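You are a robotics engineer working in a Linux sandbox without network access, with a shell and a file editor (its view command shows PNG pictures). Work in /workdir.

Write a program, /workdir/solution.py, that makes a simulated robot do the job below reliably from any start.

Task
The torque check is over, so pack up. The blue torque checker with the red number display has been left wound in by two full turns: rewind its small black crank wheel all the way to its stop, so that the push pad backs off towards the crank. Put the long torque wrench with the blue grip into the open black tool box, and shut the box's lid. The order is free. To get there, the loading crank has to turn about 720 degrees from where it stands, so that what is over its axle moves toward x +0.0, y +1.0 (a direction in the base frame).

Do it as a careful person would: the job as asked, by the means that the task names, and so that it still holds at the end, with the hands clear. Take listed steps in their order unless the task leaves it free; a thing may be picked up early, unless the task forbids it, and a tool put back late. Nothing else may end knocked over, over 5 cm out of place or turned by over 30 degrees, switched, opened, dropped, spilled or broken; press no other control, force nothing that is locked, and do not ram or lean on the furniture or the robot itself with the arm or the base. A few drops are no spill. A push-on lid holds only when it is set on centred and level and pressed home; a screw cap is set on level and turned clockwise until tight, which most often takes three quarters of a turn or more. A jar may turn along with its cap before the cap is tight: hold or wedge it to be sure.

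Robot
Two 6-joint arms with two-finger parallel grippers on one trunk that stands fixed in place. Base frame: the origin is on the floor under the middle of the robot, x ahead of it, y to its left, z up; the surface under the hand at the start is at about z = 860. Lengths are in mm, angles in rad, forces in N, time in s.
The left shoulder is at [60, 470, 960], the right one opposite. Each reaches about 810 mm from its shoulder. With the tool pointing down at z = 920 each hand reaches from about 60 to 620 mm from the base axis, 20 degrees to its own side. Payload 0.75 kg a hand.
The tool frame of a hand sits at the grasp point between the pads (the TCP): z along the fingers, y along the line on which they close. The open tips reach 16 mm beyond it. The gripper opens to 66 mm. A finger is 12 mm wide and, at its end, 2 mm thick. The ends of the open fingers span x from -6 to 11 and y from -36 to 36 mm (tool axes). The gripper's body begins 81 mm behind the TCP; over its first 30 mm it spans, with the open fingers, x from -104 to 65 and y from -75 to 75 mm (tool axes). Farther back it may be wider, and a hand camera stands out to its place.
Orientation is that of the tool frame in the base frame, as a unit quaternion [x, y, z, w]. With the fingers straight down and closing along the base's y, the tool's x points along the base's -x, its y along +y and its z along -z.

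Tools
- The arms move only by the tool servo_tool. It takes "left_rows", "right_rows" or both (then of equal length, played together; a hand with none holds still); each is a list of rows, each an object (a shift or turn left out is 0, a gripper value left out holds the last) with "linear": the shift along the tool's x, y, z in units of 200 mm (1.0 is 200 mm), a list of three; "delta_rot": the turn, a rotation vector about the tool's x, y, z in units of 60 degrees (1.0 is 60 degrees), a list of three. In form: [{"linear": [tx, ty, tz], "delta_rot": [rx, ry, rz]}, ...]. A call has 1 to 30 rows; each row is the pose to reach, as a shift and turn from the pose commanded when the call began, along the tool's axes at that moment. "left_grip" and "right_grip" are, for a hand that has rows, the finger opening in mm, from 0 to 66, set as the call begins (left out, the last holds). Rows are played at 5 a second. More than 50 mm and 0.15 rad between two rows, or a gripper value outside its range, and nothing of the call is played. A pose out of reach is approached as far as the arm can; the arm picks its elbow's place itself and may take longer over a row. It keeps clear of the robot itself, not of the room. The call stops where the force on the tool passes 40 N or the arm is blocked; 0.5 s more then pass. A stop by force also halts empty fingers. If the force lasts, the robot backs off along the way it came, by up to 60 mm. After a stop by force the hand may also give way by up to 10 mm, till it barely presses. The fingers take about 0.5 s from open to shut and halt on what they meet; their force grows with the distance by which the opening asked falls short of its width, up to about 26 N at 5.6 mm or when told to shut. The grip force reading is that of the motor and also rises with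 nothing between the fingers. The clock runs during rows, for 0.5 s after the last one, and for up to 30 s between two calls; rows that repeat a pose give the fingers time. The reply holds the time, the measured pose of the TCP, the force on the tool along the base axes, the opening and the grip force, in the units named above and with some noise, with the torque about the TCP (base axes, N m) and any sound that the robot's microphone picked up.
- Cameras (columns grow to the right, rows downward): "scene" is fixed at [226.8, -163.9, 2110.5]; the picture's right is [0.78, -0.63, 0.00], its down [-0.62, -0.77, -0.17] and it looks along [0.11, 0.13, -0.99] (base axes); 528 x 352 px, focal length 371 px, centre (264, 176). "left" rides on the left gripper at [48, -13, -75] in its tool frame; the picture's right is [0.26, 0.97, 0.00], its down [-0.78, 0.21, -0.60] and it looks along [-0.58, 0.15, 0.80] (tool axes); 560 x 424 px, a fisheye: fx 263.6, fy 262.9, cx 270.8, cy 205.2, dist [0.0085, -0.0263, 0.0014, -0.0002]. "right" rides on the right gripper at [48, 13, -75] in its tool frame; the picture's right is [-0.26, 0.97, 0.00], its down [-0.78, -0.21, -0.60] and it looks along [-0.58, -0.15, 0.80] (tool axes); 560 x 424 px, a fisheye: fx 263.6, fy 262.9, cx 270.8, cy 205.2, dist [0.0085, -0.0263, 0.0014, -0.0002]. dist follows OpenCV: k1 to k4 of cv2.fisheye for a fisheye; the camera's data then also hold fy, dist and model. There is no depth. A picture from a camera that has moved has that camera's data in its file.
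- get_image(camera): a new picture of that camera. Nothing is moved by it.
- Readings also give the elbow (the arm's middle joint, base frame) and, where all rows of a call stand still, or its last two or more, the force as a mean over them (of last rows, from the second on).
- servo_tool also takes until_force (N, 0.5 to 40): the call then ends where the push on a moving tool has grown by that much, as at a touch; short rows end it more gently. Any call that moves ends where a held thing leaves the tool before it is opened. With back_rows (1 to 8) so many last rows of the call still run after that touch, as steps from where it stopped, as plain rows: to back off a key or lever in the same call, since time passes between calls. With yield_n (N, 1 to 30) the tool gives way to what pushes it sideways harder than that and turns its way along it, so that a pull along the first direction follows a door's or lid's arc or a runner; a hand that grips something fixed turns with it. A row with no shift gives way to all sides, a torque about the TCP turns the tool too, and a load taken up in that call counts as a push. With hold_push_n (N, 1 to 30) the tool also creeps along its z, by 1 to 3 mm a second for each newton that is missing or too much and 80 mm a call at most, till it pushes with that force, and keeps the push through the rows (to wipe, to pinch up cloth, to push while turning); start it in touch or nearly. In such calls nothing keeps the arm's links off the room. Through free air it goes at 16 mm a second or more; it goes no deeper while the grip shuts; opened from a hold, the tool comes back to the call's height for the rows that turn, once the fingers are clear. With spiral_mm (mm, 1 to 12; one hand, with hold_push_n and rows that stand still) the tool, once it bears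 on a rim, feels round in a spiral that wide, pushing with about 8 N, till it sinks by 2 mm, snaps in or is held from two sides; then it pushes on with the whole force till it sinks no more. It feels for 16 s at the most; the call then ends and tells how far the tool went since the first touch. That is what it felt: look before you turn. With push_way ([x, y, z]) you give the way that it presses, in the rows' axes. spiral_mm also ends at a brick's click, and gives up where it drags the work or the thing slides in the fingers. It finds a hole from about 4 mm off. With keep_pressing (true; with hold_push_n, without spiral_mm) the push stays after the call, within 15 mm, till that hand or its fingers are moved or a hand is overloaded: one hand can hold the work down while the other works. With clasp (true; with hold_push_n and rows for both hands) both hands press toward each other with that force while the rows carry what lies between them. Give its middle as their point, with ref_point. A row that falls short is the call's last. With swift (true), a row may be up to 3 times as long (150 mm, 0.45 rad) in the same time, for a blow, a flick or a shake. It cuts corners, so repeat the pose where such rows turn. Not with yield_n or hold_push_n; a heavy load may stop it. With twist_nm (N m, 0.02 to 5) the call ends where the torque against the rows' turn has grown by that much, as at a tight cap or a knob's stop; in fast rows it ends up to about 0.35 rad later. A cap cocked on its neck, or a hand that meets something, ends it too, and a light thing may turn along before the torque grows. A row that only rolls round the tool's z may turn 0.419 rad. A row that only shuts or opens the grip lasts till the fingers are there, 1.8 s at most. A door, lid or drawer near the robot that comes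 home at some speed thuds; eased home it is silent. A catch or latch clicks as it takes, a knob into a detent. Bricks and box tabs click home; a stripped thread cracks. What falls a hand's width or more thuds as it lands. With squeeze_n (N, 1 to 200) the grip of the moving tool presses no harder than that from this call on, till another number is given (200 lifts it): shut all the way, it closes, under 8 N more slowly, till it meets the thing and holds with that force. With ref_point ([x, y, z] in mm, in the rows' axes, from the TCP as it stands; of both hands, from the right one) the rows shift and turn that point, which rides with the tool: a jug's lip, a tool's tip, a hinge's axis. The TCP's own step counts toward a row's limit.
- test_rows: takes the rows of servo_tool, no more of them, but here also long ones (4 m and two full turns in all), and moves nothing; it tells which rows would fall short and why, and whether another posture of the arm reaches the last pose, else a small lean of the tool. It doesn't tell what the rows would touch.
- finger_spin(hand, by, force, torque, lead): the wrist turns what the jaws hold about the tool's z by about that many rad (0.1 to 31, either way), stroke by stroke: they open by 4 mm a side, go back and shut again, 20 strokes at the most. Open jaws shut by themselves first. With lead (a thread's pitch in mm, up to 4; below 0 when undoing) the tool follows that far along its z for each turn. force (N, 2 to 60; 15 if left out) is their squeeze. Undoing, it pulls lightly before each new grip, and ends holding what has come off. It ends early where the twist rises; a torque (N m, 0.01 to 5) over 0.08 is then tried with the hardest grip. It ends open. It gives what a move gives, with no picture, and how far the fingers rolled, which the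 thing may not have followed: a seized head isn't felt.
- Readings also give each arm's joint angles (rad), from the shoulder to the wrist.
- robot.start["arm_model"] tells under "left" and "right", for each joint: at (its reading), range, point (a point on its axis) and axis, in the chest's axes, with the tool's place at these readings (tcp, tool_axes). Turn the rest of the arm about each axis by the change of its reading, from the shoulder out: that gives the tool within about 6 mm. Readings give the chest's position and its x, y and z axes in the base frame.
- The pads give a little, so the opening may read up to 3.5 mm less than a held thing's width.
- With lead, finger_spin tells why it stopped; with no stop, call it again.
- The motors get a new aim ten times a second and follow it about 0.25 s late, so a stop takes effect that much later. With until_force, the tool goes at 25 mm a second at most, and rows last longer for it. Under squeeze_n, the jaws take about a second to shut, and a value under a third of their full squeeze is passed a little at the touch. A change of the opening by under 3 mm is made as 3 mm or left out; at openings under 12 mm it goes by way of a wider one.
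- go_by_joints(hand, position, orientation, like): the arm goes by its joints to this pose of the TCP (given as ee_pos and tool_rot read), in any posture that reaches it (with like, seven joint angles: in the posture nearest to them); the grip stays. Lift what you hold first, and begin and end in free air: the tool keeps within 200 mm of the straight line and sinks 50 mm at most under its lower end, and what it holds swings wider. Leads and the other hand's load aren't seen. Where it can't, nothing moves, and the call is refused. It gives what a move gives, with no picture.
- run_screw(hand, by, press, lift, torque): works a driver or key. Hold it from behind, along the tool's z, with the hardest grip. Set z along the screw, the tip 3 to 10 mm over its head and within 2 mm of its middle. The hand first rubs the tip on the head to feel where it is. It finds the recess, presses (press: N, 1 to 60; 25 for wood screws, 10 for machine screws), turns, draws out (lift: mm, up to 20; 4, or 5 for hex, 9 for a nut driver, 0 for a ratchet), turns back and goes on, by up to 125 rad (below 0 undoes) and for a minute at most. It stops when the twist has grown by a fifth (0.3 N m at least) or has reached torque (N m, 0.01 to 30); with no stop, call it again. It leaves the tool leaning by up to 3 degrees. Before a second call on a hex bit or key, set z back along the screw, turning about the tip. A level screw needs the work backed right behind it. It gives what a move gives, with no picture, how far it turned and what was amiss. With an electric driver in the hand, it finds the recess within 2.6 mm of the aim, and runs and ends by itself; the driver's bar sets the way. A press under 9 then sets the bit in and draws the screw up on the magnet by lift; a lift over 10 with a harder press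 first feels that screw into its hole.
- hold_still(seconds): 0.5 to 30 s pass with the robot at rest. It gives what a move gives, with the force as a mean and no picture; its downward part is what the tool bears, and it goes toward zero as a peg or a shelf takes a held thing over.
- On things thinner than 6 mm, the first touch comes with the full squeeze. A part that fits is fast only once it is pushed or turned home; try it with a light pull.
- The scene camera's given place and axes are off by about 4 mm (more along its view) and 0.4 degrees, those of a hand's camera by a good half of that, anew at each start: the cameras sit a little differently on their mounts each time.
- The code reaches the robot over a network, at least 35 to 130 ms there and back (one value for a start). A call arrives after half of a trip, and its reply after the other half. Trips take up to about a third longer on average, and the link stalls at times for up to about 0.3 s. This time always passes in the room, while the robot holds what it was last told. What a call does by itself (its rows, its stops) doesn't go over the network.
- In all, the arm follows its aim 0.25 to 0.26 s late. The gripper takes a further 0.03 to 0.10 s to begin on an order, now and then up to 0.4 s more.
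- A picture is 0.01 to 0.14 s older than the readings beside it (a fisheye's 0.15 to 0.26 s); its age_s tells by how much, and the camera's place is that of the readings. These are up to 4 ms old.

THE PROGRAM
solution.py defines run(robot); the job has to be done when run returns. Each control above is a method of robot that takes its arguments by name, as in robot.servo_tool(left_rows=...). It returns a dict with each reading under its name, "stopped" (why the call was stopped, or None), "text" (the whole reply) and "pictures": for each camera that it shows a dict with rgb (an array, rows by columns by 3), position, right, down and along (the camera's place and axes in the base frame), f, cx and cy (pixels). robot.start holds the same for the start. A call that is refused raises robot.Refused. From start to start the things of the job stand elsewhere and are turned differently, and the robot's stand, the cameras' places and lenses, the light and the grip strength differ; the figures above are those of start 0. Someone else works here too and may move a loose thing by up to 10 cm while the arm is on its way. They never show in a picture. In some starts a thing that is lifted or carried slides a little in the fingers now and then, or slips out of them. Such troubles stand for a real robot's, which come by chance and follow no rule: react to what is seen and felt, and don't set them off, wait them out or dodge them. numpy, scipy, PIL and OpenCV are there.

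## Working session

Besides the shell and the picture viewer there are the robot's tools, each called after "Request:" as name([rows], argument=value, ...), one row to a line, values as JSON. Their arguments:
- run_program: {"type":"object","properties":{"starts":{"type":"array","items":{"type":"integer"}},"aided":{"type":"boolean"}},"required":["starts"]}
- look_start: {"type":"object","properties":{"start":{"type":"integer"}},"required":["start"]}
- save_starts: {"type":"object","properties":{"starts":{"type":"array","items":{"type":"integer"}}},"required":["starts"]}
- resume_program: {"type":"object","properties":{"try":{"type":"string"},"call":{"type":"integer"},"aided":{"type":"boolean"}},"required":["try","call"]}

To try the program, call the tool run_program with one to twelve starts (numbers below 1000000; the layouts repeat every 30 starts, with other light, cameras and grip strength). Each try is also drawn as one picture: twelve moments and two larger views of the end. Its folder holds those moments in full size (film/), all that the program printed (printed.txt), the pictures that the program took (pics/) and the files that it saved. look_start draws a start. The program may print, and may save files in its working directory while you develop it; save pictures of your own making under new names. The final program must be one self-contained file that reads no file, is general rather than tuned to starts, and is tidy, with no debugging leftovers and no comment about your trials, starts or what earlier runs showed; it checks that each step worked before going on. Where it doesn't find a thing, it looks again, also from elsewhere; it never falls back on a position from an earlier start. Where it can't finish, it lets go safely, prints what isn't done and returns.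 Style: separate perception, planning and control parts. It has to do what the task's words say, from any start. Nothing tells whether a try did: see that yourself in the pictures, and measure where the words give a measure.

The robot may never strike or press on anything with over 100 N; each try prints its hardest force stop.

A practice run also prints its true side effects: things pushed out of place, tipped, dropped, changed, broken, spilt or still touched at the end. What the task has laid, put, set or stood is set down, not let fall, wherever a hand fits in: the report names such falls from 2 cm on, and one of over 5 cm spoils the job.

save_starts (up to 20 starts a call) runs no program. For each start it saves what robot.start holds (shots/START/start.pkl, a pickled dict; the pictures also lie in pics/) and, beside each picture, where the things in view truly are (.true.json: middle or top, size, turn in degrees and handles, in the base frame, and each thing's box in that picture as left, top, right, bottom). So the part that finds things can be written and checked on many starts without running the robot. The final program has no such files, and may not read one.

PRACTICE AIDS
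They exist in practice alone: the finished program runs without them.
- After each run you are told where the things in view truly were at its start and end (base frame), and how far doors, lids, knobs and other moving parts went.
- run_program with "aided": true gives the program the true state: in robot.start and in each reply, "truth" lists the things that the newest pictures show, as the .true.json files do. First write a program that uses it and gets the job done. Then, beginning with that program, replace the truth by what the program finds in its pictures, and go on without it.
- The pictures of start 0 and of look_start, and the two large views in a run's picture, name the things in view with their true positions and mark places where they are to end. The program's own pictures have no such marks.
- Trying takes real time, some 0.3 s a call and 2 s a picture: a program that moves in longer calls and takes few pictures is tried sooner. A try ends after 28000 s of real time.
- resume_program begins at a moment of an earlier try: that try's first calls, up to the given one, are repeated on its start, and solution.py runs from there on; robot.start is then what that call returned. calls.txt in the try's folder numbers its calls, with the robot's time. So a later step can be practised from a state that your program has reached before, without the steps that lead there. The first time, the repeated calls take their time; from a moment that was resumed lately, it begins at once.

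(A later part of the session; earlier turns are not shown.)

```bash
cd /workdir; grep -n "" runs/037_start68/log.txt | cut -c1-210 | awk 'NR<=140' | grep -v "regrip\|pinch>grip\|pinch>touch" | head -120
```

```text
1:  # find_box [431.9 116.2 860. ] -88.7 lid 105 w151 q0.58  w0 q0.00 
2:  # find_checker [582.3 427.  915. ] -0.5  w237 q0.61 
3:  # find_wrench [ 541.6 -177.8  873. ] 174.4  w82 q0.55  w0 q0.00 
4:  # plan_pick 3 right z[-0.64 -0.13 -0.75] x[ 0.8 -0.1 -0.6]
5:  # plan_sliding 6 ('right', array([40. ,  0.6,  4. ]), array([ 0. , -0.2, -1. ]), array([ 18.6, -41. ,   0. ]))
6:10 r take>approach>grip 4 [ 300.3 -470.4 1158.2] o49.9 F [2 0 4] e1.39  W[536, -183, 873] 173/0 p0 B[424, 110] -88 L105.0
7:13 r approach>travel>travel 14 [ 535.3 -176.7  983.5] o49.9 F [-14 -11  -2] e1.32  W[536, -183, 873] 173/0 p0 B[424, 110] -88 L105.0
8:  # find_box [432.  116.3 860. ] -88.7 lid 105 w151 q0.58  w85 q0.28 
9:  # find_wrench [ 544.3 -178.4  873. ] 174.4  w56 q0.52  w0 q0.00 
10:19 r approach>settle>move 4 [ 534.5 -178.   926.9] o49.9 F [2 4 6] e1.42  W[481, -143, 873] 173/0 p0 B[424, 110] -88 L105.0
11:20 r approach>settle>move 1 [ 535.6 -178.8  926.6] o49.9 F [-2  0 -5] e1.42  W[477, -140, 873] 173/0 p0 B[424, 110] -88 L105.0
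12:20 r approach>settle>move 1 [ 535.8 -178.7  926.7] o49.9 F [ 2  2 -7] e1.42  W[477, -140, 873] 173/0 p0 B[424, 110] -88 L105.0
13:  # find_box [432.  116.4 860. ] -88.7 lid 105 w151 q0.57  w87 q0.21 
14:  # find_wrench [ 483.  -134.9  873. ] 173.7  w78 q0.55  w0 q0.00 
15:!! Trouble: the wrench is not where it was
16:28 r go_home>travel>travel 15 [ 297.9 -469.4 1166. ] o49.9 F [  1   1 -10] e1.38  W[477, -140, 873] 173/0 p0 B[424, 110] -88 L105.0
17:29 r travel>settle>move 1 [ 298.5 -470.4 1163.4] o49.9 F [-1 -2  5] e1.38  W[477, -140, 873] 173/0 p0 B[424, 110] -88 L105.0
18:  # find_box [431.9 116.2 860. ] -88.7 lid 105 w151 q0.57  w87 q0.23 
19:  # find_checker [582.2 427.1 915. ] -0.5  w237 q0.61 
20:  # find_wrench [ 482.9 -134.6  873. ] 173.7  w82 q0.60  w0 q0.00 
21:  # plan_pick -17 right z[-0.53  0.   -0.85] x[ 0.8 -0.  -0.5]
22:  # plan_sliding -inf None
23:37 r take>approach>grip 4 [ 298.9 -470.6 1161.6] o49.9 F [-1 -2  2] e1.38  W[477, -140, 873] 173/0 p0 B[424, 110] -88 L105.0
24:41 r approach>travel>travel 17 [ 476.5 -133.3  985. ] o49.9 F [-13 -15  -3] e1.16  W[477, -140, 873] 173/0 p0 B[424, 110] -88 L105.0
25:  # find_box [431.8 116.4 860. ] -88.7 lid 105 w149 q0.57  w84 q0.24 
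26:  # find_wrench [ 482.3 -135.1  873. ] 174.1  w60 q0.53  w0 q0.00 
27:46 r approach>settle>move 5 [ 485.2 -132.5  961.2] o48.5 F [ 6  4 30] e1.25  W[477, -140, 873] 173/0 p0 B[426, 114] -88 L105.0
28:48 r approach>settle>move 3 [ 485.3 -132.3  960.7] o49.4 F [ 0 -1  2] e1.25  W[477, -140, 873] 173/0 p0 B[426, 115] -88 L105.0 stopped in row 3 (right hand): the force on the tool passed its limit at 43 N (t
29:!! Trouble: the right arm was stopped: stopped in row 3 (right hand): the force on the tool passed its limit at 43 N (the readings are from after the stop); the commanded pose is now the measured one
30:52 r go_home>travel>travel 17 [ 299.6 -470.3 1150.5] o47.0 F [11  0  8] e1.42  W[477, -140, 873] 173/0 p0 B[426, 115] -88 L105.0
31:53 r travel>settle>move 1 [ 298.9 -470.5 1151.8] o47.0 F [-1 -1 -9] e1.41  W[477, -140, 873] 173/0 p0 B[426, 115] -88 L105.0
32:  # find_box [434.2 121.  860. ] -88.3 lid 105 w151 q0.56  w87 q0.27 
33:  # find_checker [582.1 427.2 915. ] -0.5  w237 q0.61 
34:  # find_wrench [ 482.8 -134.8  873. ] 173.9  w82 q0.60  w0 q0.00 
35:  # plan_pick -15 right z[-0.64  0.   -0.77] x[-0.8  0.   0.6]
36:  # plan_sliding -9 ('right', array([40. ,  1.8,  3.6]), array([ 0. , -0.5, -0.9]), array([89.5, -9.6,  0. ]))
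37:62 r slide>approach>grip 4 [ 299.2 -470.4 1154.4] o49.9 F [4 0 1] e1.40  W[477, -140, 873] 173/0 p0 B[426, 115] -88 L105.0
38:70 r approach>travel>travel 35 [ 437.9 -126.4  981.3] o49.9 F [-15 -10  -2] e1.24  W[477, -140, 873] 173/0 p0 B[426, 115] -88 L105.0
39:71 r travel>settle>move 1 [ 439.4 -126.2  981.6] o49.9 F [-4 -2 -8] e1.24  W[477, -140, 873] 173/0 p0 B[426, 115] -88 L105.0
40:72 r travel>settle>move 1 [ 441.6 -129.2  983.1] o49.9 F [ 9  7 -4] e1.24  W[477, -140, 873] 173/0 p0 B[426, 115] -88 L105.0
41:  # find_box [434.4 121.1 860. ] -88.3 lid 105 w151 q0.56  w87 q0.25 
42:  # find_wrench [ 482.7 -135.1  873. ] 174.0  w67 q0.57  w0 q0.00 
43:77 r approach>settle>move 4 [ 440.6 -131.3  929.7] o49.9 F [3 2 7] e1.35  W[477, -140, 873] 173/0 p0 B[426, 115] -88 L105.0
44:78 r approach>settle>move 1 [ 442.5 -131.9  929.5] o49.9 F [9 6 2] e1.35  W[477, -140, 873] 173/0 p0 B[426, 115] -88 L105.0
45:  # find_box [434.4 121.1 860. ] -88.3 lid 105 w151 q0.56  w87 q0.27 
46:  # find_wrench [ 481.9 -134.9  873. ] 174.0  w64 q0.58  w0 q0.00 
47:  # sight_lying_wrench [ 482.4 -138.3  873. ] 174.0  w45 q0.47 [0.33 3.54 0.   0.   0.02]
48:83 r approach>settle>move 1 [ 441.4 -134.9  922.7] o49.9 F [10  7  3] e1.38  W[477, -140, 873] 173/0 p0 B[426, 115] -88 L105.0
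49:85 r slide>come_down>grip 4 [ 441.5 -136.2  920.4] o40.0 F [12  7  2] e1.39  W[477, -140, 873] 173/0 p0 B[426, 115] -88 L105.0
50:86 r slide>come_down>move 3 [ 442.7 -136.5  897.7] o40.0 F [0 1 6] e1.41  W[477, -140, 873] 173/0 p0 B[426, 115] -88 L105.0
51:87 r slide>come_down>touch_down 1 [ 442.9 -136.6  894.4] o40.0 F [3 2 6] e1.42  W[477, -140, 873] 173/0 p0 B[426, 115] -88 L105.0
52:88 r slide>come_down>touch_down 1 [ 443.  -136.5  890.5] o40.0 F [4 2 6] e1.42  W[477, -140, 873] 173/0 p0 B[426, 115] -88 L105.0
53:88 r slide>come_down>touch_down 1 [ 442.9 -136.9  886.5] o40.0 F [4 3 6] e1.43  W[477, -140, 873] 173/0 p0 B[426, 115] -88 L105.0
54:89 r slide>come_down>touch_down 1 [ 442.4 -137.2  882.7] o40.0 F [4 2 7] e1.44  W[477, -140, 873] 173/0 p0 B[426, 115] -88 L105.0
55:90 r slide>come_down>touch_down 1 [ 442.7 -136.9  881.3] o40.0 F [ 3  1 11] e1.44  W[477, -140, 873] 173/0 p0 B[426, 115] -88 L105.0
56:91 r slide>come_down>touch_down 1 [ 443.  -136.9  881.2] o39.8 F [ 5  0 19] e1.44  W[477, -140, 873] 173/0 p0 B[426, 115] -88 L105.0
57:91 r come_down>touch_down>relax 1 [ 442.9 -136.9  881.4] o40.0 F [6 2 2] e1.44  W[477, -140, 873] 173/0 p0 B[426, 115] -88 L105.0
64:98 r slide>move 1 [ 444.3 -137.4  877.7] o15.4 F [ 2  2 -9] e1.46  W[478, -138, 873] 173/2 p0 B[426, 115] -88 L105.0
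65:102 r slide>move 16 [ 531.8 -145.6  877. ] o15.4 F [-22  -9   0] e1.07  W[565, -147, 873] 173/2 p0 B[426, 115] -88 L105.0
66:104 r slide>leave>grip 4 [ 531.9 -141.3  881.3] o39.8 F [8 5 3] e1.07  W[565, -147, 873] 173/0 p0 B[426, 115] -88 L105.0
67:106 r slide>leave>move 7 [ 532.3 -142.9  934.9] o40.3 F [ -3   0 -10] e0.98  W[565, -147, 873] 173/0 p0 B[426, 115] -88 L105.0
68:116 r go_home>travel>travel 41 [ 297.7 -474.2 1157.3] o40.3 F [12  0  9] e1.41  W[565, -147, 873] 173/0 p0 B[426, 115] -88 L105.0
69:  # find_box [434.3 121.  860. ] -88.3 lid 105 w151 q0.56  w87 q0.26 
70:  # find_checker [582.2 427.3 915. ] -0.5  w237 q0.61 
71:  # find_wrench [ 570.7 -142.1  873. ] 174.3  w82 q0.56  w0 q0.00 
72:  # plan_pick -11 right z[-0.53 -0.29 -0.8 ] x[ 0.8 -0.2 -0.5]
73:  # plan_sliding 2 ('right', array([40. ,  1.8,  3.6]), array([ 0. , -0.5, -0.9]), array([-52.5, -73.1,   0. ]))
74:127 r slide>approach>grip 4 [ 295.7 -475.1 1156.7] o50.4 F [8 0 3] e1.41  W[565, -147, 873] 173/0 p0 B[426, 115] -88 L105.0
75:137 r approach>travel>travel 45 [ 531.  -139.5  985.2] o50.4 F [-20 -12  -4] e0.80  W[565, -147, 873] 173/0 p0 B[426, 115] -88 L105.0
76:  # find_box [434.4 121.  860. ] -88.2 lid 105 w151 q0.56  w87 q0.27 
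77:  # find_wrench [ 570.9 -142.3  873. ] 174.5  w76 q0.52  w0 q0.00 
78:144 r approach>settle>move 12 [ 530.1 -138.6  930.2] o50.4 F [5 2 6] e0.93  W[565, -147, 873] 173/0 p0 B[426, 115] -88 L105.0
79:  # find_box [434.3 121.1 860. ] -88.3 lid 105 w151 q0.56  w87 q0.27 
80:  # find_wrench [ 570.4 -142.5  873. ] 174.5  w72 q0.50  w0 q0.00 
81:  # sight_lying_wrench [ 569.8 -151.2  873. ] 173.5  w67 q0.40 [ 8.16  9.21  0.   -0.01 -0.04]
82:150 r approach>settle>move 4 [ 529.4 -148.8  912. ] o50.4 F [11  6  4] e0.99  W[565, -147, 873] 173/0 p0 B[426, 115] -88 L105.0
83:151 r approach>settle>move 2 [ 529.8 -148.9  914.1] o50.4 F [20 10 -2] e1.00  W[565, -147, 873] 173/0 p0 B[426, 115] -88 L105.0
84:152 r approach>settle>move 1 [ 528.9 -149.   914.3] o50.4 F [-3 -1 -9] e0.99  W[565, -147, 873] 173/0 p0 B[426, 115] -88 L105.0
85:153 r slide>come_down>grip 4 [ 529.9 -149.   917. ] o40.3 F [13  6 -3] e0.99  W[565, -147, 873] 173/0 p0 B[426, 115] -88 L105.0
86:155 r slide>come_down>move 4 [ 529.9 -149.8  896.3] o40.3 F [6 2 6] e1.03  W[565, -147, 873] 173/0 p0 B[426, 115] -88 L105.0
87:156 r slide>come_down>touch_down 1 [ 530.1 -148.8  893.3] o40.3 F [6 1 6] e1.03  W[565, -147, 873] 173/0 p0 B[426, 115] -88 L105.0
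88:156 r slide>come_down>touch_down 1 [ 529.4 -149.4  889.9] o40.3 F [6 2 6] e1.04  W[565, -147, 873] 173/0 p0 B[426, 115] -88 L105.0
89:157 r slide>come_down>touch_down 1 [ 529.1 -148.9  884.4] o40.3 F [6 2 6] e1.05  W[565, -147, 873] 173/0 p0 B[426, 115] -88 L105.0
90:158 r slide>come_down>touch_down 1 [ 529.2 -148.9  881.2] o40.3 F [3 1 6] e1.05  W[565, -147, 873] 173/0 p0 B[426, 115] -88 L105.0
91:159 r slide>come_down>touch_down 1 [ 529.6 -148.9  880.7] o40.3 F [ 7  0 15] e1.06  W[565, -147, 873] 173/0 p0 B[426, 115] -88 L105.0
92:159 r slide>come_down>touch_down 1 [ 529.7 -148.9  880.8] o40.5 F [ 6  0 19] e1.06  W[565, -147, 873] 173/0 p0 B[426, 115] -88 L105.0
93:160 r come_down>touch_down>relax 1 [ 529.5 -149.1  881. ] o40.3 F [17  8  5] e1.06  W[565, -147, 873] 173/0 p0 B[426, 115] -88 L105.0
100:167 r slide>move 1 [ 528.6 -149.5  879. ] o15.7 F [ 9  5 -6] e1.08  W[564, -149, 873] 173/0 p0 B[426, 115] -88 L105.0
101:171 r slide>move 17 [ 475.9 -219.9  879.3] o15.5 F [19  8 -1] e1.50  W[512, -220, 873] 172/0 p0 B[426, 115] -88 L105.0
102:172 r slide>leave>grip 4 [ 475.2 -219.6  881.5] o40.0 F [15  8 -1] e1.50  W[512, -220, 873] 172/0 p0 B[426, 115] -88 L105.0
103:174 r slide>leave>move 5 [ 474.8 -221.6  938.7] o40.5 F [-2  0 -9] e1.43  W[512, -220, 873] 172/0 p0 B[426, 115] -88 L105.0
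104:178 r go_home>travel>travel 14 [ 299.2 -473.8 1158.1] o40.5 F [ 0  1 -9] e1.40  W[512, -220, 873] 172/0 p0 B[426, 115] -88 L105.0
105:  # find_box [434.4 121.  860. ] -88.2 lid 105 w151 q0.57  w87 q0.31 
106:  # find_checker [582.2 427.3 915. ] -0.5  w237 q0.61 
107:  # find_wrench [ 516.6 -215.4  873. ] 173.4  w82 q0.54  w0 q0.00 
108:  # plan_pick 1 right z[-0.64  0.   -0.77] x[ 0.8 -0.  -0.6]
109:  # plan_sliding 3 ('right', array([40.,  0.,  4.]), array([ 0.,  0., -1.]), array([ 36.1, -26.8,   0. ]))
110:189 r take>approach>grip 4 [ 297.8 -475.2 1160.9] o50.6 F [ 3  2 -2] e1.39  W[512, -220, 873] 172/0 p0 B[426, 115] -88 L105.0
111:192 r approach>travel>travel 15 [ 510.7 -215.7  985.8] o50.6 F [2 0 6] e1.43  W[512, -220, 873] 172/0 p0 B[426, 115] -88 L105.0
112:  # find_box [434.4 121.1 860. ] -88.2 lid 105 w151 q0.57  w87 q0.27 
113:  # find_wrench [ 517.3 -216.   873. ] 173.5  w54 q0.50  w0 q0.00 
114:198 r approach>settle>move 4 [ 510.9 -214.   930.5] o50.6 F [3 3 6] e1.52  W[512, -220, 873] 172/0 p0 B[426, 115] -88 L105.0
115:  # find_box [434.4 121.1 860. ] -88.3 lid 105 w151 q0.57  w87 q0.24 
116:  # find_wrench [ 517.1 -215.5  873. ] 173.4  w58 q0.47  w0 q0.00 
117:  # sight_lying_wrench [ 515.9 -221.1  873. ] 173.8  w54 q0.41 [-11.9    5.74   0.     0.01  -0.01]
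118:203 r approach>settle>move 1 [ 510.3 -220.2  920.6] o50.6 F [2 4 6] e1.56  W[512, -220, 873] 172/0 p0 B[426, 115] -88 L105.0
119:204 r take>come_down>grip 4 [ 510.5 -220.8  920. ] o40.5 F [2 2 5] e1.56  W[512, -220, 873] 172/0 p0 B[426, 115] -88 L105.0
120:206 r take>come_down>move 3 [ 510.6 -221.9  898.5] o40.5 F [4 3 7] e1.58  W[512, -220, 873] 172/0 p0 B[426, 115] -88 L105.0
121:206 r take>come_down>touch_down 1 [ 510.5 -221.7  894.4] o40.5 F [3 3 6] e1.58  W[512, -220, 873] 172/0 p0 B[426, 115] -88 L105.0
122:207 r take>come_down>touch_down 1 [ 510.4 -220.8  891.2] o40.5 F [3 3 6] e1.58  W[512, -220, 873] 172/0 p0 B[426, 115] -88 L105.0
123:208 r take>come_down>touch_down 1 [ 510.8 -220.4  886.4] o40.5 F [4 3 5] e1.58  W[512, -220, 873] 172/0 p0 B[426, 115] -88 L105.0
124:209 r take>come_down>touch_down 1 [ 510.6 -220.2  883. ] o40.5 F [3 3 6] e1.59  W[512, -220, 873] 172/0 p0 B[426, 115] -88 L105.0
125:209 r take>come_down>touch_down 1 [ 510.9 -220.1  880.7] o40.6 F [0 1 9] e1.59  W[512, -220, 873] 172/0 p0 B[426, 115] -88 L105.0
126:210 r take>come_down>touch_down 1 [ 511.  -219.9  880.6] o41.0 F [-3  2 14] e1.60  W[512, -220, 873] 172/0 p0 B[426, 115] -88 L105.0
127:211 r come_down>touch_down>relax 1 [ 510.8 -219.8  880.6] o40.8 F [-2 -1  0] e1.60  W[512, -220, 873] 172/0 p0 B[426, 115] -88 L105.0
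```

View /workdir/runs/037_start68/film.png

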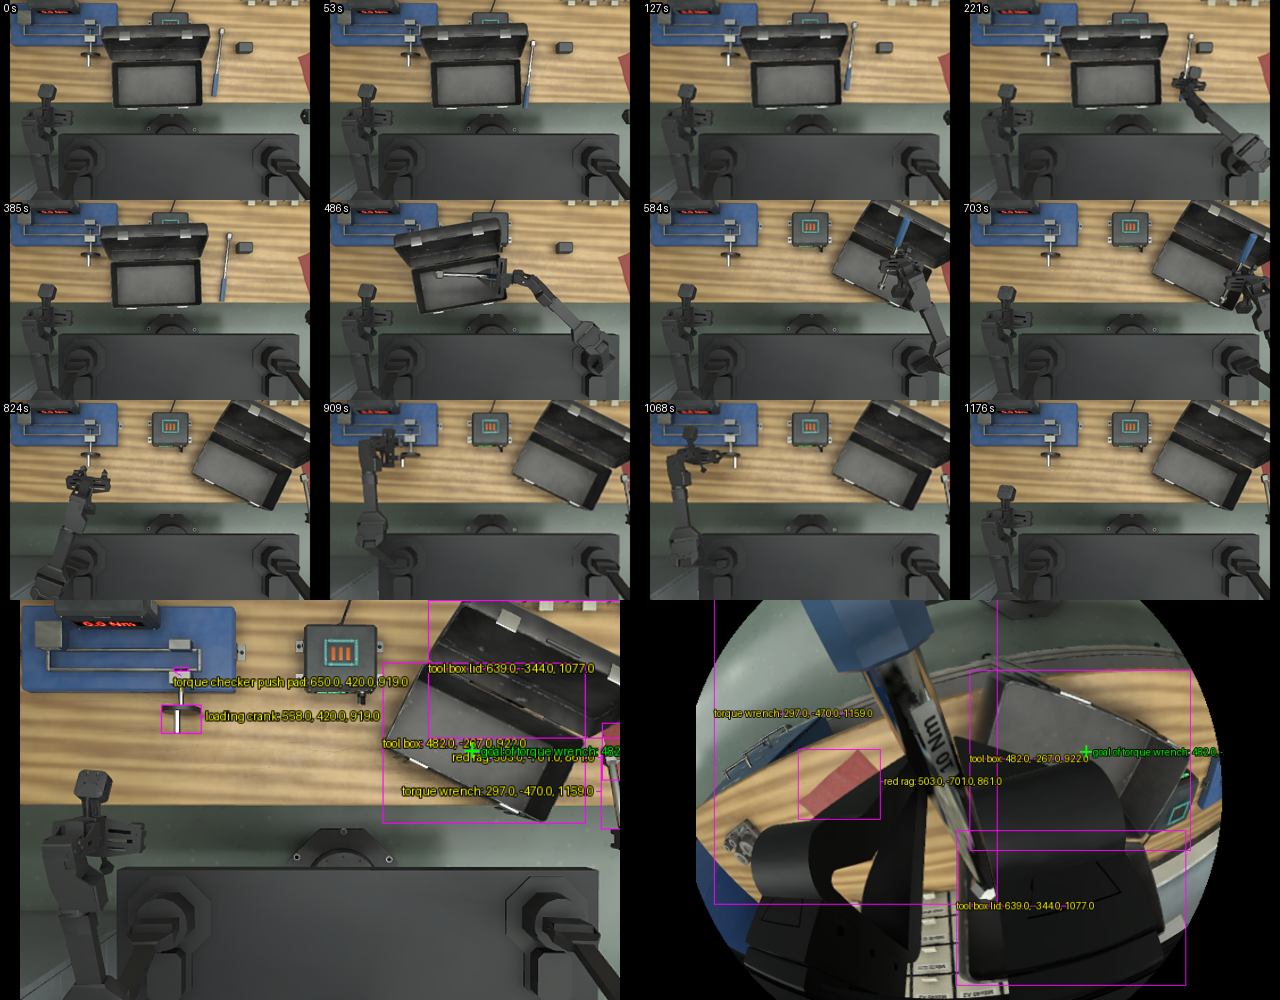

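```bash
cd /workdir; grep -n "" runs/037_start68/log.txt | cut -c1-200 | awk 'NR>127' | grep -v "regrip\|pinch>grip\|pinch>touch\|touch_down\|find_checker" | awk '!/^[0-9]+:[0-9]+ l /' | sed 's/ B\[426, 115\] -88 L105.0//' | head -150
```

```text
173:263 r lift>move 10 [ 498.  -214.5  986.2] o15.4 F [  1  -1 -15] e1.51  W[510, -221, 978] 173/0 p0
174:  # held_wrench_droop 22 w59 q0.24 [-24.14   2.65   0.38   0.38]
175:!! Trouble: the wrench droops in the fingers
176:264 r put_back>travel>travel 1 [ 498.3 -214.3  987.8] o15.4 F [  4   3 -13] e1.51  W[510, -221, 979] 173/0 p0
177:267 r put_back>move 11 [ 497.5 -213.5  901.8] o15.4 F [3 3 2] e1.64  W[510, -222, 894] 172/1 p1
186:275 r put_back>set_down>grip 4 [ 499.8 -210.9  881.6] o40.3 F [ 0 -2 -4] e1.66  W[513, -220, 873] 172/0 p0
187:277 r put_back>move 10 [ 497.5 -213.   989.6] o40.3 F [ 0 -1 -9] e1.51  W[513, -220, 873] 172/0 p0
188:281 r go_home>travel>travel 15 [ 297.4 -472.6 1159.2] o40.3 F [  1   1 -10] e1.39  W[513, -220, 873] 172/0 p0
189:  # find_box [434.3 121.2 860. ] -88.3 lid 105 w151 q0.56  w87 q0.26 
191:  # find_wrench [ 518.8 -215.4  873. ] 173.5  w82 q0.54  w0 q0.00 
192:  # plan_pick 1 right z[-0.64  0.   -0.77] x[ 0.8 -0.  -0.6]
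193:  # plan_sliding 3 ('right', array([40.,  0.,  4.]), array([ 0.,  0., -1.]), array([ 36.2, -26.8,   0. ]))
194:291 r take>approach>grip 4 [ 296.3 -472.9 1161.9] o50.4 F [ 3  1 -3] e1.39  W[513, -220, 873] 172/0 p0
195:295 r approach>travel>travel 15 [ 511.9 -215.4  984.1] o50.4 F [3 1 7] e1.43  W[513, -220, 873] 172/0 p0
196:  # find_box [434.4 121.  860. ] -88.2 lid 105 w151 q0.57  w87 q0.30 
197:  # find_wrench [ 521.1 -215.9  873. ] 173.5  w54 q0.50  w0 q0.00 
198:300 r approach>settle>move 4 [ 513.1 -213.8  931.8] o50.4 F [3 2 7] e1.51  W[513, -220, 873] 172/0 p0
199:  # find_box [434.2 121.  860. ] -88.2 lid 105 w151 q0.56  w87 q0.30 
200:  # find_wrench [ 521.5 -216.   873. ] 173.4  w58 q0.46  w0 q0.00 
201:  # sight_lying_wrench [ 518.1 -221.5  873. ] 174.4  w43 q0.49 [0.49 6.14 0.   0.02 0.01]
202:306 r approach>settle>move 1 [ 511.8 -219.9  917.9] o50.4 F [ 9 10  0] e1.55  W[513, -220, 873] 172/0 p0
203:306 r approach>settle>move 1 [ 512.5 -221.9  920.5] o50.4 F [12 12 -4] e1.56  W[513, -220, 873] 172/0 p0
204:308 r take>come_down>grip 4 [ 512.6 -222.6  920.7] o40.3 F [10  7 -5] e1.56  W[513, -220, 873] 172/0 p0
205:309 r take>come_down>move 3 [ 512.7 -222.3  898.7] o40.3 F [0 1 6] e1.59  W[513, -220, 873] 172/0 p0
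258:366 r lift>move 10 [ 496.1 -213.9  988.5] o15.5 F [  0   1 -15] e1.54  W[509, -220, 980] 174/0 p0
259:  # held_wrench_droop 44 w64 q0.20 [-37.41   4.06   1.62   0.77]
260:!! Trouble: the wrench droops in the fingers
261:368 r put_back>travel>travel 1 [ 496.8 -214.8  990.3] o15.5 F [-8 -8 -9] e1.54  W[509, -221, 982] 174/0 p0
262:371 r put_back>move 12 [ 498.3 -213.4  904.5] o15.5 F [2 3 3] e1.65  W[511, -221, 897] 174/0 p0
271:379 r put_back>set_down>grip 4 [ 499.2 -211.4  881.4] o40.3 F [ 8  6 -5] e1.68  W[513, -220, 873] 174/0 p0
272:381 r put_back>move 10 [ 497.4 -214.5  991.5] o40.3 F [  0   0 -10] e1.54  W[513, -220, 873] 174/0 p0
273:385 r go_home>travel>travel 15 [ 297.  -475.3 1158.9] o40.3 F [  0   2 -10] e1.40  W[513, -220, 873] 174/0 p0
274:  # find_box [434.3 121.1 860. ] -88.3 lid 105 w151 q0.57  w87 q0.26 
276:  # find_wrench [ 519.  -215.6  873. ] 174.9  w82 q0.54  w0 q0.00 
277:  # plan_pick 1 right z[-0.64  0.   -0.77] x[ 0.8 -0.  -0.6]
278:  # plan_sliding 3 ('right', array([40.,  0.,  4.]), array([ 0.,  0., -1.]), array([ 36.8, -25.9,   0. ]))
279:397 r take>approach>grip 4 [ 296.1 -475.5 1162.1] o50.4 F [ 0 -1 -2] e1.39  W[513, -220, 873] 174/0 p0
280:401 r approach>travel>travel 15 [ 512.7 -218.3  988.7] o50.4 F [2 1 7] e1.44  W[513, -220, 873] 174/0 p0
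281:  # find_box [434.3 120.9 860. ] -88.2 lid 105 w151 q0.57  w87 q0.28 
282:  # find_wrench [ 518.5 -216.1  873. ] 174.8  w54 q0.50  w0 q0.00 
283:407 r approach>settle>move 4 [ 512.5 -215.7  933.6] o50.4 F [4 2 6] e1.53  W[513, -220, 873] 174/0 p0
284:  # find_box [434.4 121.  860. ] -88.2 lid 105 w151 q0.57  w87 q0.25 
285:  # find_wrench [ 516.2 -215.3  873. ] 175.0  w58 q0.47  w0 q0.00 
286:  # sight_lying_wrench [ 518.5 -220.8  873. ] 175.8  w42 q0.50 [1.65 5.22 0.   0.02 0.  ]
287:413 r approach>settle>move 1 [ 513.1 -221.5  922.3] o50.4 F [2 3 7] e1.57  W[513, -220, 873] 174/0 p0
288:415 r take>come_down>grip 4 [ 512.9 -222.1  920.6] o40.3 F [-3 -2  4] e1.57  W[513, -220, 873] 174/0 p0
289:416 r take>come_down>move 3 [ 514.4 -221.7  898.2] o40.3 F [3 2 7] e1.58  W[513, -220, 873] 174/0 p0
342:473 r lift>move 10 [ 500.5 -212.   986.2] o15.4 F [  1   0 -16] e1.51  W[511, -218, 978] 176/1 p0
343:  # held_wrench_droop 36 w62 q0.19 [-26.76   8.84   4.16   0.63]
344:486 r carry_over_box>travel>travel 51 [ 446.7  104.2 1104.5] o15.0 F [-21 -22 -10] e0.68  W[452, 113, 1110] -89/36 p25 B[423, 189] -80 L105.0
345:  # find_box [431.1 195.9 860. ] -80.1 lid 105 w138 q0.51  w78 q0.24 
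346:  # held_wrench_slide -11.114537712510876 w50 q0.67 [-11.11  11.68   0.    -0.03   0.  ]
347:!! Trouble: no hand has the room and reach to lay the wrench in the box
348:491 r put_back>travel>travel 51 [ 436.5  103.3 1074.9] o15.0 F [-20 -20  -9] e0.72  W[442, 112, 1079] -90/30 p21 B[423, 189] -80 L105.0 stopped in row 6 (right hand): the force on the tool passed 
349:!! Trouble: the right arm was stopped: stopped in row 6 (right hand): the force on the tool passed its limit at 40 N (the readings are from after the stop); the commanded pose is now the measured 
350:501 r put_back>travel>travel 42 [ 491.7 -192.5  997.8] o21.0 F [ 8 19  2] e1.51  W[502, -194, 991] -159/27 p10 B[477, 8] -81 L105.0
351:502 r travel>settle>move 2 [ 492.2 -193.1  997.3] o21.1 F [-11  -1   3] e1.51  W[503, -194, 990] -159/27 p10 B[477, 8] -81 L105.0
352:503 r travel>settle>move 2 [ 497.4 -199.2  997. ] o22.6 F [-20  -3   0] e1.50  W[507, -200, 990] -158/29 p11 B[478, 1] -80 L105.0
353:503 r travel>settle>move 1 [ 500.6 -204.   997.1] o22.9 F [ 2 18 16] e1.50  W[510, -205, 990] -158/31 p13 B[478, -4] -80 L105.0
354:505 r put_back>move 13 [ 506.6 -201.8  990.2] o23.4 F [-4 -6 -5] e1.55  W[511, -205, 991] -158/26 p22 B[478, -4] -80 L105.0 stopped in row 8 (right hand): the force on the tool passed its limit at
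355:!! Trouble: the right arm was stopped: stopped in row 8 (right hand): the force on the tool passed its limit at 41 N (the readings are from after the stop); the commanded pose is now the measured 
356:509 r go_home>travel>travel 16 [ 289.8 -483.7 1146.9] o13.4 F [  1   1 -13] e1.44  W[294, -482, 1144] 174/33 p22 B[482, -267] -116 L105.0
357:510 r travel>settle>move 2 [ 291.2 -483.8 1145.4] o13.4 F [-12   0 -15] e1.44  W[296, -482, 1142] 174/33 p22 B[482, -267] -116 L105.0
358:511 r travel>settle>move 2 [ 296.2 -475.7 1153. ] o13.4 F [-10  -1 -15] e1.41  W[301, -474, 1150] 178/33 p20 B[482, -267] -116 L105.0
359:512 r travel>settle>move 1 [ 298.7 -472.5 1156.9] o13.4 F [-11  -2 -16] e1.39  W[303, -471, 1154] 179/33 p20 B[482, -267] -116 L105.0
360:  # find_box [ 488.6 -261.3  860. ] -116.5 lid 105 w82 q0.73  w87 q0.12 
362:  # find_wrench None w66 q0.25  w0 q0.00 
363:528 r search>travel>travel 43 [ 522.3 -252.2 1138.4] o13.4 F [-19 -12 -18] e0.88  W[519, -254, 1133] -4/55 p46 B[482, -267] -116 L105.0
364:529 r travel>settle>move 3 [ 521.6 -251.6 1135.9] o13.4 F [20 13  9] e0.88  W[519, -253, 1130] -4/55 p46 B[482, -267] -116 L105.0
365:530 r travel>settle>move 1 [ 521.5 -251.7 1135.6] o13.4 F [20 13  8] e0.88  W[519, -253, 1130] -4/55 p46 B[482, -267] -116 L105.0
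366:531 r travel>settle>move 1 [ 521.4 -251.8 1135.6] o13.4 F [19 13  7] e0.88  W[518, -253, 1130] -4/55 p46 B[482, -267] -116 L105.0
367:  # find_wrench None w64 q0.35  w8 q0.28 
368:  # find_wrench None w66 q0.26  w0 q0.00 
369:544 r go_home>travel>travel 42 [ 297.5 -470.8 1158.2] o13.4 F [13  0  5] e1.40  W[302, -469, 1155] 179/33 p19 B[482, -267] -116 L105.0
370:550 r search>travel>travel 28 [ 464.3 -344.7 1139.3] o13.4 F [-14  -6 -14] e1.30  W[461, -345, 1134] -4/55 p46 B[482, -267] -116 L105.0
371:  # find_wrench [780.7 172.4 873. ] -97.8  w76 q0.37  w82 q0.17 
372:563 r go_home>travel>travel 44 [ 297.1 -469.9 1157.8] o13.4 F [12  1  3] e1.40  W[301, -468, 1155] 180/33 p19 B[482, -267] -116 L105.0
373:  # plan_pick (-inf, None, None)
374:  # plan_sliding -inf None
375:!! Trouble: no hand has the room and reach to move the wrench
376:  # find_box [ 488.6 -261.6  860. ] -116.5 lid 105 w83 q0.73  w87 q0.22 
378:  # find_wrench None w66 q0.26  w0 q0.00 
379:579 r search>travel>travel 44 [ 522.1 -253.7 1139. ] o13.4 F [-20 -12 -18] e0.87  W[519, -255, 1133] -4/55 p46 B[482, -267] -116 L105.0
380:580 r travel>settle>move 3 [ 522.5 -252.6 1136.5] o13.4 F [16 11  5] e0.88  W[519, -254, 1131] -3/55 p46 B[482, -267] -116 L105.0
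381:581 r travel>settle>move 1 [ 522.4 -252.7 1136.5] o13.4 F [15 10  4] e0.88  W[519, -254, 1131] -3/55 p46 B[482, -267] -116 L105.0
382:581 r travel>settle>move 1 [ 522.3 -252.8 1136.5] o13.4 F [15 10  3] e0.88  W[519, -254, 1131] -3/55 p46 B[482, -267] -116 L105.0
383:  # find_wrench None w58 q0.37  w50 q0.26 
384:  # find_wrench None w66 q0.27  w0 q0.00 
385:594 r go_home>travel>travel 42 [ 296.7 -470.  1158.3] o13.4 F [14  1  6] e1.40  W[301, -468, 1156] 180/33 p19 B[482, -267] -116 L105.0
386:600 r search>travel>travel 28 [ 464. -344. 1138.] o13.4 F [-14  -6 -15] e1.31  W[460, -345, 1132] -4/55 p46 B[482, -267] -116 L105.0
387:  # find_wrench None w52 q0.37  w32 q0.23 
388:  # find_wrench None w66 q0.26  w0 q0.00 
389:614 r go_home>travel>travel 44 [ 296.7 -470.  1158.2] o13.4 F [12  1  6] e1.40  W[301, -468, 1156] 180/33 p19 B[482, -267] -116 L105.0
391:  # find_wrench None w64 q0.29  w0 q0.00 
392:  # find_wrench None w66 q0.26  w0 q0.00 
395:  # find_wrench None w76 q0.26  w0 q0.00 
396:  # find_wrench None w66 q0.26  w0 q0.00 
398:!! Trouble: the wrench is not to be seen
399:  # find_box [ 488.5 -261.4  860. ] -116.5 lid 105 w83 q0.73  w87 q0.23 
401:  # find_wrench None w66 q0.26  w0 q0.00 
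402:677 r search>travel>travel 44 [ 521.9 -252.6 1139.2] o13.1 F [-18 -12 -17] e0.87  W[518, -254, 1133] -3/56 p46 B[482, -267] -116 L105.0
403:678 r travel>settle>move 3 [ 522.4 -251.7 1137.9] o13.1 F [19 12  6] e0.87  W[519, -253, 1132] -2/56 p46 B[482, -267] -116 L105.0
404:679 r travel>settle>move 1 [ 522.1 -251.9 1137.8] o13.1 F [11  7 -1] e0.87  W[519, -253, 1132] -2/56 p46 B[482, -267] -116 L105.0
405:680 r travel>settle>move 1 [ 522.  -252.  1137.8] o13.1 F [14  9  1] e0.87  W[519, -253, 1132] -2/56 p46 B[482, -267] -116 L105.0
406:  # find_wrench None w66 q0.33  w28 q0.46 
407:  # find_wrench None w66 q0.26  w0 q0.00 
408:693 r go_home>travel>travel 42 [ 297.9 -470.7 1158.2] o13.1 F [14  1  5] e1.39  W[303, -469, 1156] -179/34 p19 B[482, -267] -116 L105.0
409:700 r search>travel>travel 29 [ 464.6 -343.6 1138.9] o13.1 F [-12  -7 -11] e1.30  W[461, -344, 1134] -3/56 p46 B[482, -267] -116 L105.0
410:  # find_wrench None w64 q0.34  w54 q0.25 
411:  # find_wrench None w66 q0.26  w0 q0.00 
412:713 r go_home>travel>travel 44 [ 297.2 -470.4 1158.3] o13.1 F [13  0  6] e1.39  W[302, -469, 1156] -180/34 p19 B[482, -267] -116 L105.0
414:  # find_wrench None w62 q0.30  w0 q0.00 
415:  # find_wrench None w66 q0.25  w0 q0.00 
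418:  # find_wrench None w76 q0.26  w0 q0.00 
419:  # find_wrench None w66 q0.26  w0 q0.00 
421:!! Trouble: the wrench is not to be seen
422:  # find_box [ 488.6 -261.6  860. ] -116.5 lid 105 w83 q0.73  w87 q0.22 
424:  # find_wrench None w66 q0.26  w0 q0.00 
425:776 r search>travel>travel 44 [ 521.8 -252.5 1138.5] o13.0 F [-18 -11 -16] e0.87  W[518, -254, 1133] -2/56 p46 B[482, -267] -116 L105.0
426:777 r travel>settle>move 3 [ 522.  -251.8 1138.2] o13.0 F [19 12  6] e0.87  W[518, -253, 1133] -2/56 p46 B[482, -267] -116 L105.0
427:778 r travel>settle>move 1 [ 521.8 -252.  1138.1] o13.0 F [14 10  2] e0.87  W[518, -253, 1133] -2/56 p46 B[482, -267] -116 L105.0
428:779 r travel>settle>move 1 [ 521.7 -252.1 1138.1] o13.0 F [13  8  2] e0.88  W[518, -254, 1133] -2/56 p46 B[482, -267] -116 L105.0
429:  # find_wrench None w60 q0.35  w72 q0.19 
430:  # find_wrench None w66 q0.25  w0 q0.00 
431:792 r go_home>travel>travel 42 [ 297.6 -469.9 1159.1] o13.0 F [14  0  6] e1.39  W[302, -469, 1157] -179/35 p19 B[482, -267] -116 L105.0
432:798 r search>travel>travel 29 [ 464.2 -344.2 1138.9] o13.0 F [-14  -6 -15] e1.30  W[460, -345, 1133] -2/56 p46 B[482, -267] -116 L105.0
433:  # find_wrench None w63 q0.33  w66 q0.14 
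434:  # find_wrench None w66 q0.25  w0 q0.00 
435:812 r go_home>travel>travel 44 [ 297.4 -471.  1157.9] o13.0 F [12  0  4] e1.39  W[302, -470, 1156] -179/35 p19 B[482, -267] -116 L105.0
437:  # find_wrench None w62 q0.27  w0 q0.00 
438:  # find_wrench None w66 q0.26  w0 q0.00 
441:  # find_wrench None w76 q0.27  w0 q0.00 
442:  # find_wrench None w66 q0.26  w0 q0.00 
444:!! Trouble: the wrench is not to be seen
445:  # find_box [ 488.7 -261.4  860. ] -116.6 lid 105 w82 q0.73  w87 q0.22 
447:  # plan_cranking 26 left [20. 90.]
450:  # sight_crank [573.1 417.5 911.5] a2 true [570.0, 420.0, 915.0] w194 q0.62 [573.08 417.52 911.55  -0.01   0.02   0.08   0.05]
465:  # sight_crank [571.9 416.5 914. ] a86 true [570.0, 420.0, 915.0] w198 q0.60 [571.91 416.51 914.    -0.01   0.03   0.07   0.01]
481:  # sight_crank [570.1 416.1 914.7] a-160 true [570.0, 420.0, 915.0] w195 q0.61 [570.07 416.13 914.68  -0.01   0.03   0.07   0.02]
497:  # sight_crank [570.  415.8 913.8] a-46 true [570.0, 420.0, 915.0] w196 q0.61 [570.05 415.75 913.84  -0.01   0.03   0.07   0.01]
511:  # sight_crank [570.8 416.7 912.6] a20 true [570.0, 420.0, 915.0] w192 q0.60 [570.78 416.66 912.62  -0.01   0.02   0.08   0.04]
523:  # sight_crank [571.4 416.7 914. ] a80 true [570.0, 420.0, 915.0] w193 q0.60 [571.4  416.68 914.03  -0.01   0.03   0.07   0.02]
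539:  # sight_crank [570.1 416.6 913.8] a-156 true [570.0, 420.0, 915.0] w193 q0.61 [570.11 416.58 913.82  -0.01   0.02   0.07   0.02]
556:  # sight_crank [570.6 416.1 914.4] a-30 true [570.0, 420.0, 915.0] w196 q0.61 [570.59 416.06 914.42  -0.01   0.03   0.07   0.01]
571:  # sight_crank [570.2 416.5 913.6] a0 true [570.0, 420.0, 915.0] w194 q0.61 [570.17 416.46 913.6   -0.01   0.03   0.07   0.02]
583:  # sight_crank [571.  418.3 913.3] a2 true [570.0, 420.0, 915.0] w193 q0.60 [571.04 418.26 913.34  -0.01   0.03   0.08   0.02]
585:  # find_box [ 488.7 -261.5  860. ] -116.6 lid 105 w82 q0.73  w87 q0.23 
587:!! Not done: the wrench is not laid in the box; the lid of the box is not shut and latched
```

```bash
cd /workdir; ls runs/037_start68/pics | grep right | grep png | head -20; grep -h "held_wrench_droop" -B1 runs/03[1-7]_*/log.txt | grep -v "^--" | paste - - | sed 's/ r lift>move//; s/ l lift>move/ L/' | awk '{print}' | sed 's/B\[[^#]*#//; s/F \[[^]]*\]//' | cut -c1-170; ls dev
```

```text
000_right.png
038_right.png
075_right.png
109_right.png
171_right.png
192_right.png
253_right.png
274_right.png
333_right.png
356_right.png
361_right.png
371_right.png
376_right.png
398_right.png
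403_right.png
425_right.png
430_right.png
154 10 [ 496.  -213.5  990.1] o15.3  e1.52  W[481, -194, 988] -13/2 p2  held_wrench_droop 1 w60 q0.28 [-27.4    1.98  -4.42   0.02]
95 17 [ 503.8 -356.6  988.8] o15.2  e0.87  W[499, -356, 983] -170/1 p0  held_wrench_droop -2 w48 q0.49 [10.17 -1.77 -1.1  -0.03]
81 10 [ 511.2 -230.7  990.3] o15.4  e1.64  W[517, -237, 982] -168/1 p1  held_wrench_droop 0 w64 q0.19 [-10.22   1.12  -3.79   0.  ]
115 10 [ 474.3 -195.8  984.2] o15.5  e1.57  W[482, -183, 984] -177/1 p1  held_wrench_droop -3 w66 q0.22 [-14.69   1.88  -5.25  -0.04]
96 10 [ 516.  -178.7  989.1] o15.2  e1.44  W[532, -183, 979] 176/1 p0  held_wrench_droop -0 w61 q0.28 [-14.05   4.15  -4.32  -0.  ]
147 10 [ 429.1 -162.   977.4] o15.4  e1.52  W[439, -145, 982] 177/2 p1  held_wrench_droop 0 w59 q0.13 [-16.3    0.35   0.4   -0.13]
82 10 [ 428.9 -424.   991.8] o15.2  e1.69  W[417, -422, 984] -2/3 p1  held_wrench_droop 0 w50 q0.53 [-11.57  -0.5   -3.75   0.  ]
122 10 [ 481.5 -360.1  989.6] o15.5  e1.10  W[482, -360, 979] 165/5 p1  held_wrench_droop -1 w58 q0.50 [ 0.31  0.69 -3.04 -0.02]
97 10 [ 427.4 -251.8  984.4] o15.2  e1.84  W[420, -244, 980] -2/21 p3  held_wrench_droop 0 w48 q0.26 [-26.29   3.08  -7.16   0.  ]
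103 10 [ 405.3 -201.8  987.6] o15.1  e1.23  W[404, -204, 980] 176/1 p1  held_wrench_droop 0 w56 q0.50 [ 4.57 -4.04  0.53  0.01]
92 10 [ 453.1 -351.2  989. ] o15.4  e1.85  W[465, -355, 981] 177/3 p1  held_wrench_droop 0 w60 q0.07 [ 1.77  0.86 -2.43 -0.09]
115 10 [ 536.7 -420.7  985.5] o15.7  e1.53  W[544, -419, 982] -175/0 p0  held_wrench_droop -5 w58 q0.28 [-3.63  1.59 -3.17 -0.09]
77 10 [ 400.5 -286.9  989.6] o15.4  e1.35  W[401, -291, 983] 99/0 p0  held_wrench_droop 2 w57 q0.39 [-7.54  0.55 -3.84  0.04]
79 10 [ 421.7 -405.8  987.1] o15.5  e1.72  W[420, -399, 981] -96/1 p0  held_wrench_droop 5 w47 q0.41 [-2.32 -1.8   1.44  0.08]
96 10 [ 447.7 -341.8  988. ] o15.6  e1.77  W[454, -341, 983] 178/0 p0  held_wrench_droop -8 w56 q0.20 [ 4.61 -3.34  1.7  -0.15]
80 10 [ 456.3 -394.3  990.8] o15.5  e1.68  W[461, -392, 986] 171/1 p1  held_wrench_droop -4 w56 q0.43 [-2.59  0.36 -4.59 -0.08]
100 10 [ 501.8 -407.6  990.7] o15.3  e1.55  W[499, -411, 981] 1/0 p0  held_wrench_droop 6 w57 q0.25 [39.41 -0.06 -1.41  0.11]
226 10 [ 547.  -359.5  987.9] o15.1  e1.19  W[540, -361, 980] -9/5 p1  held_wrench_droop -1 w56 q0.43 [-0.51 -2.14 -9.47 -0.02]
87 10 [ 459.3 -356.7  990. ] o15.5  e1.82  W[469, -360, 982] 176/1 p0  held_wrench_droop 0 w55 q0.11 [-6.65 -0.02  0.54  0.22]
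77 10 [ 399.6 -282.7  988.5] o15.4  e1.36  W[401, -290, 982] 102/0 p0  held_wrench_droop 0 w59 q0.35 [-4.8   1.23 -2.26  0.  ]
76 10 [ 453.2 -366.3  991.8] o15.4  e1.76  W[445, -368, 983] -4/4 p4  held_wrench_droop 1 w55 q0.49 [-0.07 -1.01 -3.14  0.02]
101 10 [ 461.8 -393.7  988.2] o14.4  e1.43  W[465, -394, 985] 170/1 p1  held_wrench_droop -9 w53 q0.39 [ 6.25  0.84 -2.79 -0.16]
82 10 [ 425.8 -255.7  984.9] o15.2  e1.85  W[422, -249, 980] -1/21 p4  held_wrench_droop 2 w61 q0.27 [-13.76   0.55  -2.81   0.03]
89 10 [ 401.3 -291.4  990.3] o15.4  e1.37  W[402, -293, 984] 100/1 p0  held_wrench_droop 12 w53 q0.33 [-0.05 -0.18  2.98  0.22]
88 10 [ 459.7 -373.1  991.1] o15.5  e1.62  W[467, -376, 983] 164/0 p0  held_wrench_droop 0 w53 q0.41 [-1.49 -0.88 -3.08  0.01]
76 10 [ 400.  -284.9  989.7] o15.4  e1.34  W[401, -291, 983] 100/0 p0  held_wrench_droop 0 w58 q0.37 [-4.76 -0.61 -0.86  0.  ]
79 10 [ 457.3 -394.6  990.3] o15.5  e1.67  W[460, -392, 986] 170/1 p1  held_wrench_droop -4 w57 q0.43 [-2.12  0.47 -6.49 -0.07]
127 10 [ 462.6 -349.5  988.8] o15.6  e1.83  W[472, -352, 980] 179/1 p0  held_wrench_droop -3 w57 q0.24 [-3.74  0.27 -5.38 -0.05]
390 10 [ 483.  -221.2  984.7] o15.7  e1.62  W[489, -208, 984] 177/178 p1  held_wrench_droop 0 w47 q0.15 [40.74 -1.4  -2.17 -0.17]
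77 10 [ 425.9 -418.9  988.7] o15.1  e1.61  W[417, -418, 982] -1/1 p0  held_wrench_droop 4 w52 q0.59 [-2.45  1.22 -6.43  0.06]
229 10 [ 463.9 -217.7  988.6] o15.3  e1.50  W[478, -223, 982] 176/0 p0  held_wrench_droop 2 w50 q0.53 [-9.88  0.44  1.13  0.03]
263 10 [ 498.  -214.5  986.2] o15.4  e1.51  W[510, -221, 978] 173/0 p0  held_wrench_droop 22 w59 q0.24 [-24.14   2.65   0.38   0.38]
366 10 [ 496.1 -213.9  988.5] o15.5  e1.54  W[509, -220, 980] 174/0 p0  held_wrench_droop 44 w64 q0.20 [-37.41   4.06   1.62   0.77]
473 10 [ 500.5 -212.   986.2] o15.4  e1.51  W[511, -218, 978] 176/1 p0  held_wrench_droop 36 w62 q0.19 [-26.76   8.84   4.16   0.63]
185 10 [ 528.4 -446.9  986.9] o15.1  e1.55  W[534, -446, 984] -177/1 p1  held_wrench_droop -7 w51 q0.17 [29.09  2.83  1.49 -0.13]
80 10 [ 428.  -398.9  987.9] o15.4  e1.72  W[427, -386, 982] -95/0 p0  held_wrench_droop 5 w45 q0.36 [-6.22  1.26  0.81  0.09]
84 10 [ 451.5 -347.2  989.2] o15.6  e1.76  W[457, -346, 984] 179/0 p0  held_wrench_droop -12 w59 q0.20 [-11.54   0.59   0.56  -0.2 ]
157 10 [ 506.1 -216.8  986. ] o15.5  e1.41  W[494, -199, 984] -14/1 p1  held_wrench_droop 3 w62 q0.27 [-10.04  -0.8   -6.5    0.05]
76 10 [ 409.8 -291.2  984.7] o15.6  e1.29  W[410, -282, 981] -77/0 p0  held_wrench_droop 2 w57 q0.29 [-24.74   0.34   0.31   0.04]
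cam.py
dbg.py
kin.py
lib0.py
mk_carry.py
none.py
offl.py
scenes.py
t_41.py
t_a.py
t_b.py
t_bend.py
t_box.py
t_boxq.py
t_c.py
t_cal.py
t_cal2.py
t_cal3.py
t_cal4.py
t_chk.py
t_col.py
t_crank.py
t_d.py
t_dbg.py
t_find.py
t_find2.py
t_grey.py
t_grey2.py
t_half.py
t_held.py
t_held2.py
t_held3.py
t_in.py
t_in2.py
t_lag.py
t_look.py
t_look2.py
t_marg.py
t_pl5.py
t_plan.py
t_probe.py
t_rand.py
t_reg.py
t_shut.py
t_shut2.py
t_still.py
t_wr.py
t_x.py
t_x2.py
t_zoom.py
x_back.py
x_bal.py
x_crank.py
x_fr.py
x_fr2.py
x_hold.py
x_in.py
x_lay.py
x_lid.py
x_rim.py
x_views.py
```

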